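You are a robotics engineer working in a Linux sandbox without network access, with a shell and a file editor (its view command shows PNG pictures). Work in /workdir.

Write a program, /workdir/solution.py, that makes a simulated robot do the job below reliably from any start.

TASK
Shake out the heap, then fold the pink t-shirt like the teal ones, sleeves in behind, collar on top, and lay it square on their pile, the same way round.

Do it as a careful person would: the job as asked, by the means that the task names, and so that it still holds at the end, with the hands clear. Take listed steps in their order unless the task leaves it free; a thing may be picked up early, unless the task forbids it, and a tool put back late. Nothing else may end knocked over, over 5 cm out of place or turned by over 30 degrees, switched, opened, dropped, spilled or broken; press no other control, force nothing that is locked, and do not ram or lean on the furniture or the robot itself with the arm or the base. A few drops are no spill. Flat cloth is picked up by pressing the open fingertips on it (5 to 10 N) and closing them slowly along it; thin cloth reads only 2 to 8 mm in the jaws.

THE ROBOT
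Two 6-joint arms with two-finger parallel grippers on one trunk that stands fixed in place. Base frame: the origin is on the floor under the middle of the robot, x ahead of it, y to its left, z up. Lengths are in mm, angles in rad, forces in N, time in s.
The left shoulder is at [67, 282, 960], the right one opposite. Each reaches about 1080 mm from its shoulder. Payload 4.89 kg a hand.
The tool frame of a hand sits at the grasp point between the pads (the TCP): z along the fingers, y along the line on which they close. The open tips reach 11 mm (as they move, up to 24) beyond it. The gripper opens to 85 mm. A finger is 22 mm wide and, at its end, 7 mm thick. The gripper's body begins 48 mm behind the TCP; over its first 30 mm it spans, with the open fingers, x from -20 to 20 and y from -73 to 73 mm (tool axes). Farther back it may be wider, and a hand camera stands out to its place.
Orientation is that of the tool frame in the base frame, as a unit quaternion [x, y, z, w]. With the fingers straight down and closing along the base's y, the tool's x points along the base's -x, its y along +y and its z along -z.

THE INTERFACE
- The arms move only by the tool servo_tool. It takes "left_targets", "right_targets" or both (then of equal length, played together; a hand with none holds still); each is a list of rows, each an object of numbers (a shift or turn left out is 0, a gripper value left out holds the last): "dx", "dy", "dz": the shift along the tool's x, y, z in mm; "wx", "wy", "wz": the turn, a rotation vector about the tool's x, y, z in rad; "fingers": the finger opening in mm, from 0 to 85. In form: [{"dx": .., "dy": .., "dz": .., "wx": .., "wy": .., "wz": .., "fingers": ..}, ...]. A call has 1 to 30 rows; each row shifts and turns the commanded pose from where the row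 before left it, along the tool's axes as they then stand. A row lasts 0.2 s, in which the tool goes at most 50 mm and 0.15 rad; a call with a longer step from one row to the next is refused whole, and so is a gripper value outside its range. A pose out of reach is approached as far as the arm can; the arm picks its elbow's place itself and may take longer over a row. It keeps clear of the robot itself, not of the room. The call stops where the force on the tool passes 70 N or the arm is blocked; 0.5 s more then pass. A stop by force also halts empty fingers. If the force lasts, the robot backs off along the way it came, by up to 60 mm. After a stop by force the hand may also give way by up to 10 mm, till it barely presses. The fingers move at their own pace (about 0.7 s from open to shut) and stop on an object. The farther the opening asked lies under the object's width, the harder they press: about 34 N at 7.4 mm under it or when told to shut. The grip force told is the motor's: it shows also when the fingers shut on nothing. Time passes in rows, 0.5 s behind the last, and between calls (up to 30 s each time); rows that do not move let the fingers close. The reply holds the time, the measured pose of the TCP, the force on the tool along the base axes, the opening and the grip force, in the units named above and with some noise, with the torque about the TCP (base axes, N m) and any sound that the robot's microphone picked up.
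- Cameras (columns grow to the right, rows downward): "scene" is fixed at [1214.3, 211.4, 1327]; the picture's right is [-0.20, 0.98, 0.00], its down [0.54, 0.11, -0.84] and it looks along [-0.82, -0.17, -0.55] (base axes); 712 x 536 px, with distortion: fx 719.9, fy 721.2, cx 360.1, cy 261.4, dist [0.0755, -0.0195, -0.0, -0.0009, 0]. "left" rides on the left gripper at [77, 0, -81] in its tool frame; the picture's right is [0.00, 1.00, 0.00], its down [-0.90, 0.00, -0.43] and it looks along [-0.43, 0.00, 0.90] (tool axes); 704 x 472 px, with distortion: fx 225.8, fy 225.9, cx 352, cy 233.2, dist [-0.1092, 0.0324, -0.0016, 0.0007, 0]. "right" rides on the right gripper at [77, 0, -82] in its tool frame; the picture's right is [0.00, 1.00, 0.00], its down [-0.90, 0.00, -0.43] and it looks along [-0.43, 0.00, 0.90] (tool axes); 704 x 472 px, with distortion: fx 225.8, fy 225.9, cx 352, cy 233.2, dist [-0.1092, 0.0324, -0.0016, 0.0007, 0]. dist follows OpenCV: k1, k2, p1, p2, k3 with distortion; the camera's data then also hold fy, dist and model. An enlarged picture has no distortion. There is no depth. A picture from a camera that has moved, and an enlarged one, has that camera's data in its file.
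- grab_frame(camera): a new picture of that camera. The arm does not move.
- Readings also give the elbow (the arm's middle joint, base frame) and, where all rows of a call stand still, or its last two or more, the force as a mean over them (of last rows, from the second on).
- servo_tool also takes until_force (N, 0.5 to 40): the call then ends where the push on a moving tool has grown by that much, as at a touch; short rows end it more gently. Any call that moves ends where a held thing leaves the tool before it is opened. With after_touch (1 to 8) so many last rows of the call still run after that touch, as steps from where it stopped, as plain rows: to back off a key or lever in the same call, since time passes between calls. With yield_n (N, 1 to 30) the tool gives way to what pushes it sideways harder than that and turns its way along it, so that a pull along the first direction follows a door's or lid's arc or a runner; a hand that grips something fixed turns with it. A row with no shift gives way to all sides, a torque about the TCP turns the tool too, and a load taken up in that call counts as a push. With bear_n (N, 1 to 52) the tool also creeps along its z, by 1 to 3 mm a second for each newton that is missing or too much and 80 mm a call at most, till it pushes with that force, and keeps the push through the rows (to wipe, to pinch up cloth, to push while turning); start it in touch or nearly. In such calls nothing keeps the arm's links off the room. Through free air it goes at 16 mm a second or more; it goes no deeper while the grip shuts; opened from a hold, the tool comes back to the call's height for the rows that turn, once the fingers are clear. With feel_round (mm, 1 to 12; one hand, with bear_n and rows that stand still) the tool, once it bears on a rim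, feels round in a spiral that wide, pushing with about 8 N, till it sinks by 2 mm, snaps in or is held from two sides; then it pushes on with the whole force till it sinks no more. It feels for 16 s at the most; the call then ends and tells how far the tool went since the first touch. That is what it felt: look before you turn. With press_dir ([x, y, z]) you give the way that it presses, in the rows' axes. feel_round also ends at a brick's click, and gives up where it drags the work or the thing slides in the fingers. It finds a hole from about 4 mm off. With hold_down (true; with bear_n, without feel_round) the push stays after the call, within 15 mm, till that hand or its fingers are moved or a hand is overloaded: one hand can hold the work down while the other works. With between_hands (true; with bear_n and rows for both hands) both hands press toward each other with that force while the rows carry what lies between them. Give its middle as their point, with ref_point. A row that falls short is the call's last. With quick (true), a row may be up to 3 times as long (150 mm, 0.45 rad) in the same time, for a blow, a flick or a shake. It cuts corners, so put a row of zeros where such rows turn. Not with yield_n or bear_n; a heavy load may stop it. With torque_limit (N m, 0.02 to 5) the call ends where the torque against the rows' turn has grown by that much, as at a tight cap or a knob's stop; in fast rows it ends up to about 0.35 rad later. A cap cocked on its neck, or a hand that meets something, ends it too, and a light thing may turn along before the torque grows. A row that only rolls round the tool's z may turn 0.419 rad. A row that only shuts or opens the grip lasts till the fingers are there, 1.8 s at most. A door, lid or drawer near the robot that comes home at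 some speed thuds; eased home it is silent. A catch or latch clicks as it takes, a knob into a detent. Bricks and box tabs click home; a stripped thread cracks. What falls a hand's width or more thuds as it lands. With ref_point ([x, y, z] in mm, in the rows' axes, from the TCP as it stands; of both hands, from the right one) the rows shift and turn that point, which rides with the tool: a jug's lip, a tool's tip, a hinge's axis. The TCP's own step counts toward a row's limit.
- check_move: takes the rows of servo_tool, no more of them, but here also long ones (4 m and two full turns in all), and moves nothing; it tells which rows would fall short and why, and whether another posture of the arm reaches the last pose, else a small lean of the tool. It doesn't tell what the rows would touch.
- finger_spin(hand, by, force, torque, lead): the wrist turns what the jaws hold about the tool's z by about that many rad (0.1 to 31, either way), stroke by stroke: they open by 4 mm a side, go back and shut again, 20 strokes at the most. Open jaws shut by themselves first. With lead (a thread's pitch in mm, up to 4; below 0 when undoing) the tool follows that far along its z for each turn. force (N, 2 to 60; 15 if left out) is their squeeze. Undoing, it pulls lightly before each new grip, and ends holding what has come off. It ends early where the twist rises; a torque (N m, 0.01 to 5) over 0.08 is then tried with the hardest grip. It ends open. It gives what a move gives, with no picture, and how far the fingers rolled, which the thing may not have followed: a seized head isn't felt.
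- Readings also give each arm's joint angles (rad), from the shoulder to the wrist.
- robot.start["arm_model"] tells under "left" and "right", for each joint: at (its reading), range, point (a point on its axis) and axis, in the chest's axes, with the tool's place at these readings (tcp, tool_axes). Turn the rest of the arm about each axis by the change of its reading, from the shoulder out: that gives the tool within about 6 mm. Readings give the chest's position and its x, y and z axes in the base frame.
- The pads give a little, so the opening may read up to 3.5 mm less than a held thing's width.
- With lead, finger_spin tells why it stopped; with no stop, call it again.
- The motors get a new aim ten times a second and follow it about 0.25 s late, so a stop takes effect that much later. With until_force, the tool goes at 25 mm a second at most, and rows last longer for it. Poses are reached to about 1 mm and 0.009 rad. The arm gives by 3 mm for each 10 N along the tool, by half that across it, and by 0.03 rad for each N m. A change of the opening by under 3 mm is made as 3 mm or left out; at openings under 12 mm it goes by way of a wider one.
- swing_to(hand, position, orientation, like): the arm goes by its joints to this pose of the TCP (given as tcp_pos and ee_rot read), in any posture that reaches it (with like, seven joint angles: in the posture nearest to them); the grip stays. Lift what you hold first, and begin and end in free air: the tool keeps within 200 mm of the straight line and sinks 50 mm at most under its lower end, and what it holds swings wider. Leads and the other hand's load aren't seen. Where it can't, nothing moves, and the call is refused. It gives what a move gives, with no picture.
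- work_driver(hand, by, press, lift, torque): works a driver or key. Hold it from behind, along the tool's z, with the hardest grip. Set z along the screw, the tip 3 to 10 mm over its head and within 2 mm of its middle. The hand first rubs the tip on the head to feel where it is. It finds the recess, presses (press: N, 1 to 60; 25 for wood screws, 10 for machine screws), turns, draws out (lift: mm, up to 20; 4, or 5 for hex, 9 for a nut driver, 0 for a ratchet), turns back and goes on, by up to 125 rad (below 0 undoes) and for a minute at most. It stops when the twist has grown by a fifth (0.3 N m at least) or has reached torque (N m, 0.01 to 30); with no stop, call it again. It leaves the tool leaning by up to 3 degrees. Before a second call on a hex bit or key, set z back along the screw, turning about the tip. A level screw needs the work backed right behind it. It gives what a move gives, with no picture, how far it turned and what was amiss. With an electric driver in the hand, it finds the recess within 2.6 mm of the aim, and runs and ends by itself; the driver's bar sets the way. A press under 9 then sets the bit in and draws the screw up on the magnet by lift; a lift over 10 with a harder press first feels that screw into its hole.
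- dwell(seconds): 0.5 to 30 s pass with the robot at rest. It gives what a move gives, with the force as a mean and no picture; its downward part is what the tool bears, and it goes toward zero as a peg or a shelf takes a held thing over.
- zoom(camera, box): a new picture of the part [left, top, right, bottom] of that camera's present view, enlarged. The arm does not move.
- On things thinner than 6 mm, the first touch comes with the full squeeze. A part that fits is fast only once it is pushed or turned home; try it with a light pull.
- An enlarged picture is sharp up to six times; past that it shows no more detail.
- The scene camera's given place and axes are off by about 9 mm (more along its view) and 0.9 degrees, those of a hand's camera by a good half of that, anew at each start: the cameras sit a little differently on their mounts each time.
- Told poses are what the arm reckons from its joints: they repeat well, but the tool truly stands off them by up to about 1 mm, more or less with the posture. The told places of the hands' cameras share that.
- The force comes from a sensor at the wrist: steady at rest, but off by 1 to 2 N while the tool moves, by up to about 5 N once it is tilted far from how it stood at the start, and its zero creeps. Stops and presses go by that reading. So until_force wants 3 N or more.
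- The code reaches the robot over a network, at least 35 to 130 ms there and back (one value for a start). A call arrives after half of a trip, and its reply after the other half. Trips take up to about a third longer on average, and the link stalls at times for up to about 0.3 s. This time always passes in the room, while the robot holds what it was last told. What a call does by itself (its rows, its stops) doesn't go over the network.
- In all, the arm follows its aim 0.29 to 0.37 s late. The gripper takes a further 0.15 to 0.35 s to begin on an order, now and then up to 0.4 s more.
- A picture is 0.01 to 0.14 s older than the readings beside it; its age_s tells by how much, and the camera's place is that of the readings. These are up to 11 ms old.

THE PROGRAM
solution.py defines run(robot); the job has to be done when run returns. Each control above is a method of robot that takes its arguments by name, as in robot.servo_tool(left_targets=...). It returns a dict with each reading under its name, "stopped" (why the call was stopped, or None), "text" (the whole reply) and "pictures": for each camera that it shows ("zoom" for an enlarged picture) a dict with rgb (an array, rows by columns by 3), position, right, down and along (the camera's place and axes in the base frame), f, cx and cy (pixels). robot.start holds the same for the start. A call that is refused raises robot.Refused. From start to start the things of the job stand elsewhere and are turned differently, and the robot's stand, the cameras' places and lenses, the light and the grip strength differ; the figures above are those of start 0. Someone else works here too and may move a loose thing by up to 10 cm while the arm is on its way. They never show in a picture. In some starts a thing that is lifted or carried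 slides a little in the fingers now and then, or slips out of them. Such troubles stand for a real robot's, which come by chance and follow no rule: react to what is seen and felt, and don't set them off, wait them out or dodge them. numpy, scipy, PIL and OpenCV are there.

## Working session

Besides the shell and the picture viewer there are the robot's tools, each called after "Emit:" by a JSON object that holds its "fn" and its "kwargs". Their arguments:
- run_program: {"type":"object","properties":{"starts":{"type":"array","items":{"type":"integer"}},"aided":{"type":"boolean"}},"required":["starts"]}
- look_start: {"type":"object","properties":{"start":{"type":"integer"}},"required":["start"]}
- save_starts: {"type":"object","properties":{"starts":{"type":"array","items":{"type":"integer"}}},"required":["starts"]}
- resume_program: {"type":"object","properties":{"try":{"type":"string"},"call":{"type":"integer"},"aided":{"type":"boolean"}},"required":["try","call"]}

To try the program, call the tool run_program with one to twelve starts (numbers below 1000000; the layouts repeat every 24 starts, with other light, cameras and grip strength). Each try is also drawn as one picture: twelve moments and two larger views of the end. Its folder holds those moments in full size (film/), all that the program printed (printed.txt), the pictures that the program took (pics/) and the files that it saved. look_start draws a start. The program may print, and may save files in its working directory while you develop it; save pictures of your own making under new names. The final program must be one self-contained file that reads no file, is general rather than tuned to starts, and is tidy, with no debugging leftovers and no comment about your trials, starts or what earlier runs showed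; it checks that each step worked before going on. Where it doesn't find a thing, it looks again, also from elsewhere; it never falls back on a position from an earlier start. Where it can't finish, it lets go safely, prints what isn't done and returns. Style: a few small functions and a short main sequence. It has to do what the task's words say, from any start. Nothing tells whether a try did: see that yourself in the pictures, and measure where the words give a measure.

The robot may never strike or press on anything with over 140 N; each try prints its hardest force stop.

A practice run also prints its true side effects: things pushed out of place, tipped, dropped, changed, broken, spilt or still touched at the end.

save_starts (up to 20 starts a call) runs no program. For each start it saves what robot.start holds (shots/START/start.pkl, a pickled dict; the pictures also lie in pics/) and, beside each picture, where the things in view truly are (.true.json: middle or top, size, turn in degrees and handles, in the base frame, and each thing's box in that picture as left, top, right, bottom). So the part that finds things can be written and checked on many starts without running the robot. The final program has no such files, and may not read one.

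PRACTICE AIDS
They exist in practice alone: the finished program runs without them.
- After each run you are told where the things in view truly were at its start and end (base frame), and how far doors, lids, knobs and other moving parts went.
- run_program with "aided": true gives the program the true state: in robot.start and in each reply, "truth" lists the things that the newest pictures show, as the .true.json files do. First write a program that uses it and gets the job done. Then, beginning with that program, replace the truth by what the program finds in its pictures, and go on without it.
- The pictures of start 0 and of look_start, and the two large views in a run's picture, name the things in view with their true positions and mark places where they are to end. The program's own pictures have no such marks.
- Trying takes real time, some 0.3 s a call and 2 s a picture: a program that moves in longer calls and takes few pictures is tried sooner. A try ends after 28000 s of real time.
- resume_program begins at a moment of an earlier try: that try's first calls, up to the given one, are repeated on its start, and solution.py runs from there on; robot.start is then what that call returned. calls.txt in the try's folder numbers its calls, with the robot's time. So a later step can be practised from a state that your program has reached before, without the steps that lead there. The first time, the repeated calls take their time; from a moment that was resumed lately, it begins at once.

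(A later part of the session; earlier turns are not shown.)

```bash
cd /workdir; python dev/score.py 030; cat > dev/steps.sh <<'E'
for d in /workdir/runs/$1_start*; do echo "== ${d##*start} L$(( ${d##*start} % 24 ))"; grep -h "^STEP\|^TROUBLE in \(carry\|approach\|open\)\|^span\|^SET\|^TEST\|^measure\|^FIRST" $d/log.txt | cut -c1-70 | tr '\n' ';' | sed 's/TROUBLE in approach : the cloth cannot be taken where it lies/OOR/g; s/STEP //g; s/measure //g; s/TROUBLE in carry : //g; s/shake_out;FIRST[^;]*/SH/g'; echo; done
E
sh dev/steps.sh 030; tail -12 runs/030_start1194/log.txt | cut -c1-260
```

```text
1188 L12 | again 197x189 fill 0.85 out 21 print 123 | placed 205x200 fill 0.82 out 16 print 120 turn -7.4 edges collar  23 fold -17 far   5 near  15 drop=('left', 4)
1189 L13 drop=('right', 4)
1191 L15 | again 198x179 fill 0.95 out  3 print 121 | placed 195x180 fill 0.97 out  1 print 126 turn -0.3 edges collar  -7 fold   3 far  -2 near   2 drop=('left', 4)
1193 L17 | again 191x172 fill 0.94 out  2 print 132 | placed 188x172 fill 0.95 out  2 print 127 turn  4.0 edges collar  -5 fold   1 far  -5 near   2 drop=('right', 4)
1194 L18 drop=('left', 4)
1196 L20 | again 187x178 fill 0.94 out  7 print 119 | placed 197x186 fill 0.94 out  2 print 126 turn -2.0 edges collar  -3 fold  -0 far   0 near  10 drop=('right', 4)
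1198 L22 | again 193x184 fill 0.88 out  9 print 115 | placed 200x193 fill 0.89 out  6 print 118 turn  0.2 edges collar  -9 fold  10 far  -1 near  14 drop=('left', 4)
1202 L2  | again 186x181 fill 0.88 out  6 print 130 | placed 197x185 fill 0.91 out 11 print 113 turn  9.1 edges collar  13 fold  -1 far  12 near  -3 drop=('left', 4)
1203 L3  drop=('right', 4)
1205 L5  drop=('right', 4)
1207 L7  drop=('left', 4)
1208 L8  | again 191x179 fill 0.88 out  8 print 121 | placed 202x183 fill 0.93 out  4 print 116 turn  3.5 edges collar  -2 fold   9 far  -1 near   5 drop=('right', 4)
== 1188 L12
SH;span 402;[ 654 -262] 81.0 L 282 W 293 all 443 ;spread;TEST OPENS left;span 310;SET DOWN right [746 -83] clear 201;a hand lost the cloth;SH;span 298;SH;span 372;SH;span 419;[ 684 -268] 89.5 L 277 W 283 all 455 ;spread;span 276;[ 684 -281] 84.5 L 385 W 284 all 414 flat;spread;span 264;[ 684 -279] 92.0 L 360 W 275 all 392 flat;fold_sides;[ 709 -283] 92.5 L 364 W 228 all 307 ;[ 681 -285] 93.5 L 360 W 170 all 175 ;fold_in_half;tuck_in;lay_on_pile;
== 1189 L13
SH;span 422;[670  16] 70.5 L 272 W 296 all 464 ;spread;TEST OPENS right;span 310;SET DOWN left [742 100] clear 203;a hand lost the cloth;SH;SET DOWN right [722 103] clear 184;a hand lost the cloth;SH;span 353;SH;span 283;SH;span 387;SH;span 261;the cloth could not be carried all the way;SH;span 344;SH;span 396;[693 -23] 75.5 L 301 W 294 all 445 ;spread;span 288;TROUBLE in open_out : the shirt is not shaken out flat;[ 766 -100] 92.5 L 390 W 293 all 390 flat;spread;FIRST [734 -29] rel 10;span 275;[734 -17] 92.5 L 377 W 292 all 406 flat;spread;FIRST [734 -29] rel 10;span 284;[736 -28] 97.5 L 381 W 290 all 364 flat;spread;FIRST [734 -29] rel 10;span 280;[736 -32] 93.0 L 389 W 291 all 364 flat;spread;FIRST [734 -29] rel 10;span 287;[737 -35] 92.5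 L 390 W 291 all 372 flat;spread;FIRST [734 -29] rel 10;span 282;[735 -30] 91.0 L 391 W 292 all 402 flat;spread;FIRST [734 -29] rel 10;span 288;[740 -30] 91.0 L 391 W 296 all 376 flat;spread;FIRST [734 -29] rel 10;span 289;[736 -26] 90.0 L 387 W 291 all 378 flat;spread;FIRST [734 -29] rel 10;span 289;[738 -30] 91.5 L 389 W 291 all 383 flat;spread;FIRST [734 -29] rel 10;span 289;[739 -29] 91.0 L 390 W 290 all 387 flat;spread;FIRST [734 -29] rel 10;span 290;TROUBLE in open_out : the shirt is not shaken out flat;
== 1191 L15
SH;span 423;[ 614 -336] 55.5 L 270 W 293 all 453 ;spread;TEST OPENS left;span 310;SET DOWN right [ 714 -247] clear 198;a hand lost the cloth;SH;span 301;SET DOWN left [ 661 -198] clear 158;a hand lost the cloth;SH;span 338;SH;span 388;SH;span 388;[ 691 -357] 85.5 L 285 W 289 all 435 ;spread;span 298;[ 717 -444] 89.0 L 394 W 297 all 416 flat;spread;FIRST [ 754 -182] rel 25;span 298;[ 761 -177] 108.0 L 395 W 289 all 394 flat;spread;span 290;[ 727 -457] 93.5 L 402 W 289 all 451 flat;fold_sides;[ 758 -457] 93.0 L 400 W 222 all 311 ;[ 730 -457] 93.5 L 398 W 167 all 169 ;fold_in_half;tuck_in;lay_on_pile;
== 1193 L17
SH;span 429;[ 457 -278] 42.5 L 286 W 297 all 467 ;spread;TEST OPENS right;span 310;SET DOWN left [ 608 -177] clear 209;a hand lost the cloth;SH;span 271;SH;SH;span 324;SH;span 348;SH;span 321;SH;span 427;SH;span 429;[ 452 -273] 43.0 L 286 W 290 all 465 ;spread;span 295;TROUBLE in open_out : the shirt is not shaken out flat;[ 454 -308] 49.5 L 395 W 289 all 394 flat;fold_sides;[ 477 -331] 49.0 L 394 W 226 all 259 ;[ 456 -311] 53.0 L 392 W 162 all 165 ;fold_in_half;tuck_in;lay_on_pile;
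== 1194 L18
SH;span 433;[940 122] 162.0 L 287 W 300 all 463 ;spread;TEST OPENS left;span 310;SET DOWN right [760 154] clear 125;a hand lost the cloth;SH;span 272;SH;SH;span 297;[839 332] 263.5 L 363 W 291 all 394 flat;spread;FIRST [959 142] rel 80;OOR;[783 381] 265.0 L 384 W 285 all 372 flat;spread;FIRST [959 142] rel 80;OOR;[798 445] 263.5 L 384 W 288 all 386 flat;spread;FIRST [950 163] rel 95;OOR;[794 379] 264.5 L 395 W 289 all 375 flat;spread;FIRST [959 142] rel 80;OOR;
== 1196 L20
SH;span 412;[ 485 -114] 83.0 L 286 W 294 all 450 ;spread;TEST OPENS right;span 310;SET DOWN left [679  72] clear 217;a hand lost the cloth;SH;span 361;SH;span 376;SH;span 302;SH;span 362;[602 -58] 108.0 L 270 W 283 all 393 ;spread;span 287;[ 509 -143] 90.0 L 387 W 288 all 381 flat;fold_sides;[ 538 -142] 88.0 L 386 W 225 all 259 ;[ 511 -143] 88.5 L 385 W 171 all 173 ;fold_in_half;tuck_in;lay_on_pile;
== 1198 L22
SH;span 421;[775 176] 159.0 L 283 W 294 all 457 ;spread;TEST OPENS left;span 310;SET DOWN right [648 208] clear 157;a hand lost the cloth;SH;span 278;SH;span 334;SH;span 368;[781 160] 160.0 L 284 W 283 all 411 ;spread;span 289;[897 184] 160.5 L 372 W 288 all 379 flat;fold_sides;[909 205] 158.5 L 372 W 234 all 296 ;[894 176] 158.0 L 369 W 172 all 285 ;[896 177] 158.5 L 370 W 174 all 188 ;fold_in_half;tuck_in;lay_on_pile;
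== 1202 L2
SH;span 432;[ 695 -354] 75.5 L 284 W 293 all 464 ;spread;TEST OPENS left;span 310;SET DOWN right [ 740 -208] clear 198;a hand lost the cloth;SH;span 288;SH;span 382;[ 754 -347] 89.5 L 287 W 288 all 414 ;spread;span 292;[ 784 -402] 94.5 L 381 W 286 all 380 flat;fold_sides;[ 812 -400] 93.5 L 380 W 225 all 263 ;[ 783 -404] 94.0 L 382 W 165 all 169 ;fold_in_half;tuck_in;lay_on_pile;
== 1203 L3
SH;span 424;[672 369] 122.5 L 283 W 295 all 455 ;spread;TEST OPENS right;span 310;SET DOWN left [594 470] clear 163;a hand lost the cloth;SH;span 325;SH;span 420;SH;OOR;SH;span 322;SH;span 367;SH;span 408;[672 358] 126.0 L 293 W 284 all 441 ;spread;span 290;[757 477] 155.0 L 382 W 285 all 358 flat;spread;FIRST [653 416] rel -10;OOR;TROUBLE in open_out : the shirt is not shaken out flat;[710 415] 153.0 L 380 W 287 all 384 flat;spread;FIRST [705 518] rel 20;span 271;[693 528] 160.5 L 374 W 287 all 421 flat;spread;FIRST [653 416] rel -10;OOR;[718 451] 159.0 L 385 W 282 all 387 flat;spread;FIRST [653 416] rel -10;OOR;
== 1205 L5
SH;span 430;[679  14] 73.0 L 283 W 298 all 467 ;spread;TEST OPENS right;span 310;SET DOWN left [814 122] clear 218;a hand lost the cloth;SH;SET DOWN right [736  78] clear 181;a hand lost the cloth;SH;span 267;SH;span 301;[880 111] 170.5 L 371 W 273 all 297 flat;spread;FIRST [740 -31] rel 0;span 298;[736 -27] 96.0 L 393 W 289 all 419 flat;spread;FIRST [740 -31] rel 0;span 299;[746 -26] 94.5 L 389 W 289 all 376 flat;spread;FIRST [740 -31] rel 0;span 299;[746 -25] 93.5 L 392 W 290 all 376 flat;spread;FIRST [740 -31] rel 0;span 295;[746 -26] 93.5 L 392 W 289 all 384 flat;spread;FIRST [740 -31] rel 0;span 297;TROUBLE in open_out : the shirt is not shaken out flat;[745 -28] 93.5 L 393 W 292 all 387 flat;spread;FIRST [740 -31] rel 0;span 296;[745 -28] 94.5 L 395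 W 293 all 387 flat;spread;FIRST [740 -31] rel 0;span 298;[742 -29] 94.5 L 394 W 292 all 376 flat;spread;FIRST [740 -31] rel 0;span 302;[745 -23] 93.0 L 396 W 293 all 379 flat;spread;FIRST [740 -31] rel 0;span 296;[744 -27] 94.0 L 394 W 288 all 371 flat;spread;FIRST [740 -31] rel 0;span 294;[744 -28] 93.0 L 392 W 286 all 368 flat;spread;FIRST [740 -31] rel 0;span 298;[745 -28] 94.0 L 392 W 287 all 366 flat;spread;FIRST [740 -31] rel 0;span 292;[744 -31] 92.5 L 392 W 288 all 371 flat;spread;FIRST [740 -31] rel 0;span 295;[744 -25] 95.5 L 390 W 289 all 375 flat;spread;FIRST [740 -31] rel 0;span 295;[742 -27] 94.0 L 391 W 289 all 375 flat;spread;FIRST [740 -31] rel 0;span 294;TROUBLE in open_out : the shirt is not shaken out flat;
== 1207 L7
SH;span 429;[459 120] 87.0 L 286 W 298 all 465 ;spread;TEST OPENS left;span 310;SET DOWN right [450 289] clear 198;a hand lost the cloth;SH;span 275;the cloth could not be carried all the way;SH;span 274;the cloth could not be carried all the way;SH;span 293;the cloth could not be carried all the way;SH;span 292;the cloth could not be carried all the way;SH;span 296;the cloth could not be carried all the way;SH;span 292;the cloth could not be carried all the way;SH;span 293;the cloth could not be carried all the way;SH;span 294;the cloth could not be carried all the way;TROUBLE in open_out : the shirt is not shaken out flat;
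== 1208 L8
SH;span 365;[785 480] 169.0 L 364 W 207 all 353 ;spread;TEST OPENS right;span 310;SET DOWN left [589 440] clear 187;a hand lost the cloth;SH;span 300;SH;span 322;SH;span 337;SH;span 356;SH;span 341;SH;span 422;SH;span 395;[756 344] 142.0 L 289 W 290 all 437 ;spread;span 293;TROUBLE in open_out : the shirt is not shaken out flat;[738 324] 142.0 L 370 W 288 all 366 flat;fold_sides;[760 344] 140.5 L 375 W 223 all 266 ;[741 321] 140.0 L 367 W 167 all 265 ;[743 324] 142.0 L 373 W 170 all 178 ;fold_in_half;tuck_in;lay_on_pile;
140 t 268.2 dt8 rows 2 l:[884.9, 366.9, 764.0] F[-1.3, 0.2, 5.8] w44.3 g0.6 r:[644.3, 392.6, 764.6] F[1.3, -1.7, 6.4] w44.7 g1.3 
141 t 270.0 dt20 rows 3 l:[887.7, 345.2, 766.0] F[0.1, 0.5, 6.6] w1.7 g32.8 r:[652.1, 372.8, 766.3] F[0.9, -0.9, 6.1] w0.0 g26.1 
142 t 270.9 dt10 rows 1 l:[887.7, 345.2, 766.0] F[-0.1, 0.4, 6.8] w1.7 g32.7 r:[652.1, 372.8, 766.3] F[0.6, -0.8, 5.6] w0.0 g26.4 
143 t 273.4 dt24 rows 2 r:[644.6, 387.1, 792.6] F[0.7, -1.8, -1.4] w44.7 g0.0 
144 t 274.4 dt11 rows 2 r:[644.3, 387.1, 777.4] F[0.5, -1.3, -1.3] w44.3 g0.1 
145 t 275.4 dt12 rows 2 r:[644.7, 386.0, 764.8] F[-0.5, -1.7, 6.2] w44.7 g0.9 
146 t 276.7 dt13 rows 3 r:[652.5, 366.8, 766.5] F[0.1, -0.4, 8.1] w0.4 g32.6 
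147 t 277.5 dt8 rows 1 r:[652.5, 366.8, 766.5] F[-0.6, -0.5, 8.3] w0.4 g32.5 
148 t 278.4 dt9 rows 1 l:[887.6, 345.2, 766.0] F[0.2, 0.0, 6.6] w1.7 g32.6 r:[652.5, 366.8, 766.5] F[-0.2, -0.4, 8.3] w0.4 g33.3 
149 t 280.7 dt21 rows 1 l:[887.9, 345.4, 766.5] F[0.1, 0.4, -1.0] w39.7 g0.0 r:[652.4, 366.8, 766.9] F[0.2, -1.5, -1.1] w40.3 g0.1 
150 t 282.3 dt10 rows 5 l:[887.4, 344.4, 943.6] F[-0.1, 0.2, -0.6] w39.7 g0.0 r:[654.2, 365.7, 938.8] F[0.5, -1.3, -2.2] w40.3 g0.1 
END
```

```bash
cd /workdir && grep MOVE runs/030_start1194/log.txt | tail -1; awk '/STEP shake_out/{n++} n==3' runs/030_start1207/log.txt | cut -c1-330 | head -26; for f in runs/0{24,25,26,29,30}*/log.txt; do grep -m1 "LOOK laid" $f | awk '{printf "%s ", $(NF-1)}'; done; echo; for f in runs/0{19,24,25,26,29}*/log.txt; do grep -m1 -A30 "LOOK flat" $f | grep -m1 measure | sed 's/.* L \([0-9]*\) .*/\1/' ; done | sort -n | tr '\n' ' '; python dev/looks.py 30 11 10 0 6 -t laid,flat -r 2.4 -H 300 -c 8
```

```text
MOVE cost 3.8 [('l', [887, 344], [878, 424], 'lean0.0', 'twist0.00'), ('r', [665, 377], [656, 457], 'lean0.6', 'twist0.35')]
STEP shake_out
FIRST [479 176] rel 10
MOVE cost 1.3 [('l', [389, 383], [269, 354], 'lean0.0', 'twist0.00'), ('r', [531, 209], [658, 385], 'lean0.0', 'twist0.00')]
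84 t 152.0 dt5 rows 5 l:[386.9, 384.3, 892.3] F[0.2, 0.9, 0.1] w45.1 g0.0 r:[534.2, 208.1, 892.8] F[-0.5, -0.1, 0.0] w44.9 g0.0 
85 grab_frame {'camera': 'scene'}
glance pink 35451 changed 0
undisturbed
86 t 154.8 dt13 rows 4 l:[385.8, 384.6, 778.4] F[0.1, 1.5, 0.7] w45.1 g0.1 r:[534.8, 209.3, 778.8] F[-0.5, 0.3, 0.3] w44.9 g0.1 
87 t 155.9 dt11 rows 2 l:[390.0, 384.4, 764.9] F[-2.0, 3.5, 14.4] w46.0 g3.0 r:[532.3, 210.1, 766.7] F[0.1, -1.7, 14.2] w45.5 g2.5 
88 t 158.0 dt33 rows 3 l:[391.0, 384.1, 767.6] F[-0.9, 2.0, 14.7] w4.8 g42.0 r:[532.8, 211.0, 770.3] F[0.1, -0.7, 14.4] w7.9 g27.4 
89 t 158.9 dt13 rows 1 l:[390.8, 384.2, 767.8] F[1.1, -0.1, 9.8] w4.8 g41.0 r:[532.8, 210.9, 770.2] F[0.2, -0.8, 15.1] w7.9 g25.7 
90 t 162.3 dt59 rows 14 l:[351.7, 107.4, 1084.6] F[11.3, 2.1, -0.2] w4.8 g41.5 r:[620.7, 130.2, 1084.5] F[-10.9, -0.5, -0.6] w7.3 g22.6 
91 t 163.4 dt17 rows 9 l:[351.2, 107.5, 1084.4] F[8.3, 1.6, 0.1] w4.8 g41.8 r:[620.4, 131.5, 1085.1] F[-8.2, -0.3, -0.4] w7.3 g21.2 stopped in row 2 (right hand): the force on the tool changed by as much as was asked; the commanded pose now lies on the row's line, as far along as t
span 274
92 t 165.1 dt31 rows 5 l:[358.1, 64.3, 1073.8] F[5.7, 1.6, -0.2] w4.8 g41.9 r:[617.5, 83.6, 1072.5] F[-5.8, 0.6, -1.4] w7.3 g22.1 
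93 t 167.2 dt40 rows 10 l:[344.0, 260.6, 872.6] F[4.9, 1.1, 0.2] w4.8 g41.7 r:[594.4, 282.6, 868.1] F[-5.5, -0.8, -1.6] w6.8 g20.7 
94 t 167.9 dt12 rows 3 l:[345.6, 260.7, 872.3] F[3.5, 1.1, -0.5] w4.8 g42.2 r:[593.2, 282.8, 868.5] F[-3.5, -1.1, -2.0] w6.8 g21.1 stopped in row 1 (left hand): the arm was blocked (arm near the other arm); the commanded pose is now the measured one
95 t 168.6 dt12 rows 3 l:[346.6, 260.9, 872.6] F[3.2, 1.2, -0.5] w4.8 g41.6 r:[592.1, 282.8, 869.1] F[-3.2, -0.3, -1.9] w6.8 g21.2 stopped in row 1 (left hand): the arm was blocked (arm near the other arm); the commanded pose is now the measured one
96 t 175.1 dt93 rows 29 l:[387.7, 383.1, 776.5] F[0.4, 1.3, 1.9] w4.4 g42.0 r:[533.0, 209.7, 776.1] F[-0.2, 0.4, 2.9] w6.8 g20.4 
97 t 176.0 dt13 rows 1 l:[387.4, 383.6, 776.1] F[0.7, 1.2, 2.4] w4.4 g42.3 r:[533.3, 209.5, 775.7] F[-0.2, -0.3, 2.1] w6.8 g20.2 
98 t 177.5 dt16 rows 1 l:[387.2, 383.5, 775.7] F[0.3, 0.9, 0.5] w40.5 g0.0 r:[533.0, 209.4, 775.0] F[-0.4, 0.2, 0.3] w39.6 g0.1 
99 t 178.9 dt12 rows 4 l:[387.5, 383.6, 943.0] F[0.3, 1.5, -0.1] w40.5 g0.1 r:[532.2, 209.5, 942.9] F[-0.6, 0.2, -0.3] w39.6 g0.0 
TROUBLE in carry : the cloth could not be carried all the way
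TROUBLE in shake_out : the cloth could not be carried all the way
TROUBLE in shake_out : the cloth could not be carried all the way
100 t 181.5 dt3 rows 5 l:[451.0, 293.6, 1177.9] F[0.3, 1.1, 0.3] w70.4 g0.1 r:[471.2, -291.9, 1082.3] F[-0.6, 0.4, 0.2] w70.8 g0.0 
485 588 537 532 508 509 529 532 489 543 558 518 509 528 565 479 537 515 514 529 560 565 524 534 521 527 535 547 519 525 541 516 486 549 537 488 527 541 326 193 504 519 572 536 528 479 534 506 495 539 421 538 549 527 508 542 521 502 534 433 
265 367 378 379 379 380 381 381 381 382 383 385 385 385 387 387 387 387 388 388 388 388 389 389 389 390 390 390 391 391 391 391 392 392 392 392 392 394 394 394 394 394 394 394 394 395 395 396 396 397 398 398 399 399 399 399 400 401 
```

View /tmp/m.png

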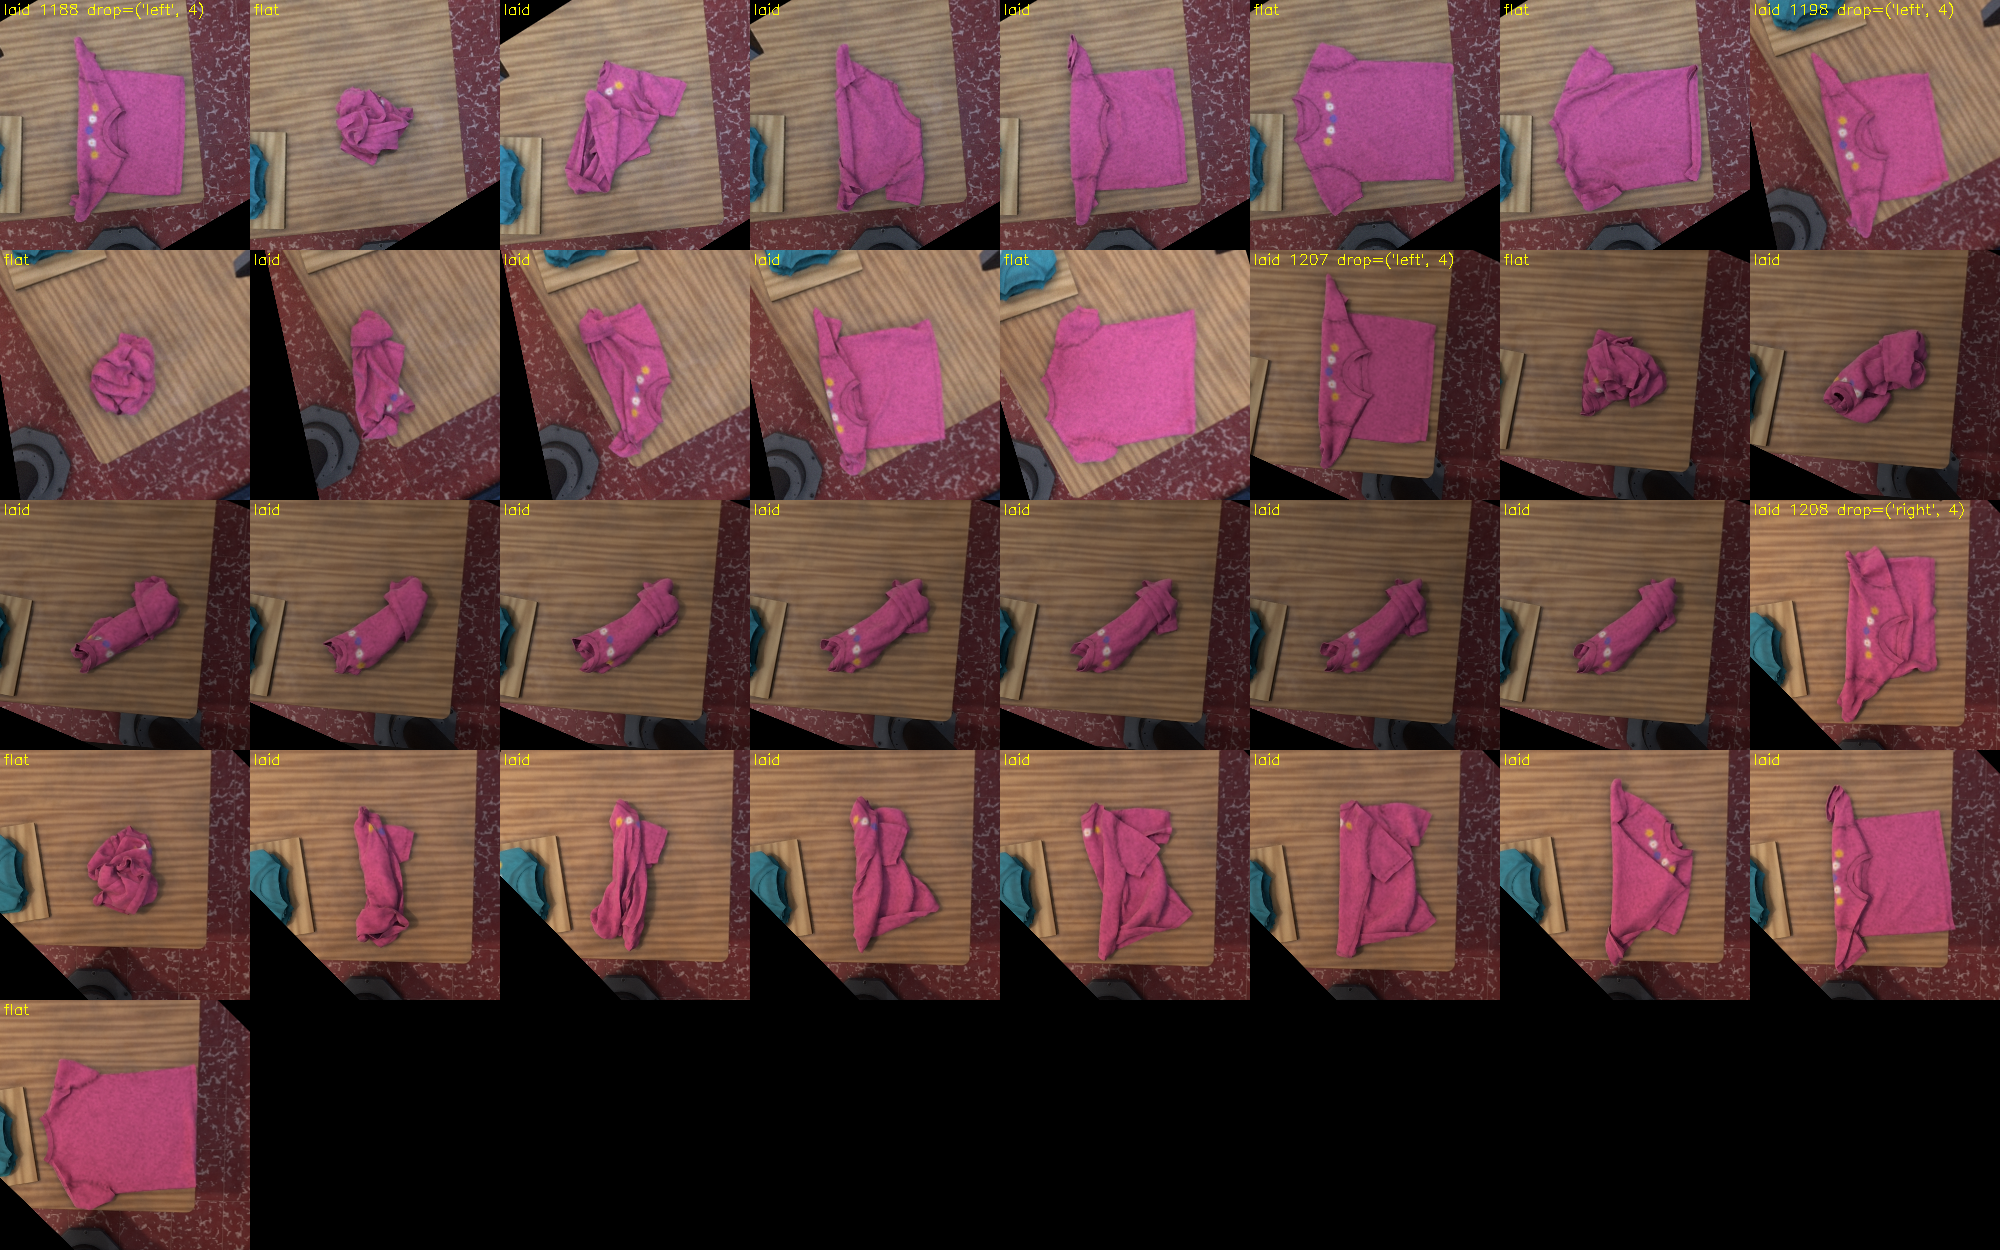

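```bash
cd /workdir && for f in runs/0{19,24,25,26,29,30}*/log.txt; do echo -n "$(grep -m1 '^span' $f | cut -c6-)@$(( $(echo $f | sed 's/.*start\([0-9]*\).*/\1/') % 24 )) "; done; echo; for k in 030_start1208 029_start1184 026_start1160; do awk '/STEP shake_out/{n++} n==1' runs/$k/log.txt | cut -c1-200 | sed -n 3,14p; done
```

```text
415@1 433@3 420@4 421@5 414@7 420@8 418@11 418@13 408@14 426@18 426@19 414@22 420@0 444@2 439@3 435@6 425@7 428@8 426@11 422@12 417@14 421@18 420@19 413@22 419@1 421@4 423@5 417@9 423@10 413@13 421@15 421@16 438@17 427@20 429@21 435@23 420@0 433@2 432@3 441@6 421@7 417@8 421@11 421@12 423@14 423@18 418@19 416@22 420@0 424@1 444@2 444@3 419@4 421@5 440@6 417@7 416@8 415@9 426@10 417@11 402@12 422@13 423@15 429@17 433@18 412@20 421@22 432@2 424@3 430@5 429@7 365@8 
MOVE cost 1.1 [('r', [648, 340], [422, 360], 'lean0.4', 'twist0.00'), ('l', [675, 507], [689, 645], 'lean0.0', 'twist0.00')]
25 t 47.5 dt6 rows 7 l:[675.9, 507.9, 893.8] F[-0.3, 0.7, 0.1] w44.8 g0.0 r:[645.0, 331.8, 892.1] F[0.7, -0.5, -0.6] w45.2 g0.0 
26 grab_frame {'camera': 'scene'}
glance pink 52434 changed 0
undisturbed
27 t 49.5 dt9 rows 4 l:[675.7, 507.1, 780.6] F[-0.1, 1.3, 0.6] w44.8 g0.0 r:[646.1, 331.9, 781.7] F[1.0, 0.3, -0.2] w45.2 g0.0 
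28 t 50.6 dt16 rows 2 l:[677.2, 507.5, 764.9] F[-1.1, 0.2, 12.0] w45.5 g1.9 r:[646.2, 332.6, 765.2] F[0.7, -1.5, 5.9] w46.1 g1.4 
29 t 52.7 dt41 rows 3 l:[676.3, 508.4, 767.7] F[-1.7, 0.8, 11.3] w9.2 g2.5 r:[646.3, 331.2, 767.5] F[3.0, -1.4, 7.3] w6.5 g4.1 
30 t 54.2 dt36 rows 1 l:[676.4, 508.4, 767.7] F[-2.3, 0.1, 12.3] w5.2 g19.8 r:[646.3, 331.2, 767.5] F[2.6, -1.1, 7.1] w6.5 g4.2 
31 t 57.4 dt85 rows 11 l:[837.7, 437.7, 1083.9] F[-0.3, 0.3, 0.0] w4.9 g19.1 r:[632.7, 219.3, 1081.8] F[0.3, 0.2, 0.0] w4.0 g29.2 
32 t 59.8 dt67 rows 9 l:[860.9, 464.3, 1082.8] F[-1.8, -1.3, 0.3] w4.9 g19.4 r:[608.7, 194.0, 1082.2] F[1.9, 1.7, -1.0] w4.0 g29.1 stopped in row 6 (left hand): the force on the tool changed by as muc
span 365
MOVE cost 0.9 [('r', [645, 339], [418, 373], 'lean0.4', 'twist0.00'), ('l', [717, 494], [685, 657], 'lean0.0', 'twist0.00')]
25 t 49.3 dt7 rows 7 l:[717.5, 493.1, 894.4] F[-0.1, 0.0, 0.0] w44.9 g0.1 r:[642.6, 330.9, 892.3] F[0.1, 1.1, 0.4] w45.2 g0.1 
26 grab_frame {'camera': 'scene'}
glance pink 36135 changed 0
undisturbed
27 t 52.0 dt17 rows 4 l:[717.3, 494.5, 781.3] F[-0.1, -0.4, 0.0] w44.9 g0.1 r:[643.3, 331.9, 780.0] F[0.5, 1.1, 0.9] w45.2 g0.0 
28 t 53.1 dt15 rows 2 l:[717.1, 494.7, 764.0] F[-1.3, -1.0, 8.8] w45.2 g1.5 r:[644.6, 331.4, 764.8] F[0.3, 0.5, 7.2] w45.6 g1.5 
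29 t 55.1 dt41 rows 3 l:[716.9, 496.1, 766.6] F[-2.0, 1.4, 9.5] w5.3 g5.7 r:[644.6, 330.8, 767.3] F[0.7, 0.1, 5.9] w4.1 g34.2 
30 t 56.0 dt44 rows 1 l:[716.8, 496.2, 766.6] F[-2.1, 1.3, 9.3] w5.3 g6.1 r:[644.6, 330.8, 767.3] F[0.8, -0.2, 6.0] w4.1 g33.4 
31 t 60.0 dt100 rows 12 l:[855.9, 479.0, 1082.1] F[-0.4, -0.2, 0.1] w4.8 g5.0 r:[603.8, 205.8, 1083.6] F[0.1, 0.6, -0.1] w4.1 g33.3 
32 t 62.0 dt28 rows 4 l:[871.1, 495.4, 1081.9] F[-1.4, -1.1, 0.1] w4.8 g5.0 r:[588.1, 189.0, 1084.4] F[1.7, 1.4, -0.4] w4.1 g34.0 stopped in row 4 (right hand): the force on the tool changed by as muc
span 416
MOVE cost 0.9 [('r', [646, 338], [418, 370], 'lean0.4', 'twist0.00'), ('l', [719, 493], [686, 654], 'lean0.0', 'twist0.00')]
25 t 41.5 dt6 rows 7 l:[716.8, 492.3, 894.8] F[0.5, 0.3, 0.2] w45.2 g0.1 r:[644.2, 329.8, 893.6] F[1.1, -0.7, 0.4] w45.6 g0.2 
26 grab_frame {'camera': 'scene'}
glance pink 33120 changed 0
undisturbed
27 t 44.1 dt15 rows 4 l:[717.4, 492.9, 780.4] F[0.1, 0.1, 0.3] w45.2 g0.1 r:[643.9, 331.4, 781.6] F[0.9, -0.7, 0.9] w45.6 g0.0 
28 t 46.4 dt26 rows 2 l:[719.3, 493.0, 764.1] F[-1.5, -0.5, 7.4] w45.6 g1.9 r:[645.2, 330.5, 765.7] F[2.8, -1.7, 10.3] w36.9 g2.9 
29 t 49.2 dt44 rows 3 l:[719.1, 493.7, 766.6] F[-1.6, 1.3, 8.6] w3.6 g44.7 r:[644.4, 329.5, 767.7] F[1.7, 0.2, 7.9] w4.8 g8.9 
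30 t 50.1 dt14 rows 1 l:[719.1, 493.8, 766.6] F[-1.5, 1.0, 8.3] w3.6 g44.7 r:[644.4, 329.5, 767.7] F[2.2, 0.4, 8.3] w4.8 g9.0 
31 t 53.5 dt48 rows 12 l:[855.5, 472.2, 1084.0] F[0.2, -0.1, -1.2] w3.6 g44.8 r:[603.4, 201.9, 1082.2] F[0.2, -0.3, 0.2] w4.8 g8.7 
32 t 55.5 dt22 rows 4 l:[872.1, 489.5, 1083.9] F[-0.1, -1.1, -0.9] w3.6 g44.6 r:[586.2, 184.5, 1082.4] F[1.3, 1.2, -0.1] w4.8 g7.8 stopped in row 4 (right hand): the force on the tool changed by as mu
span 417
```

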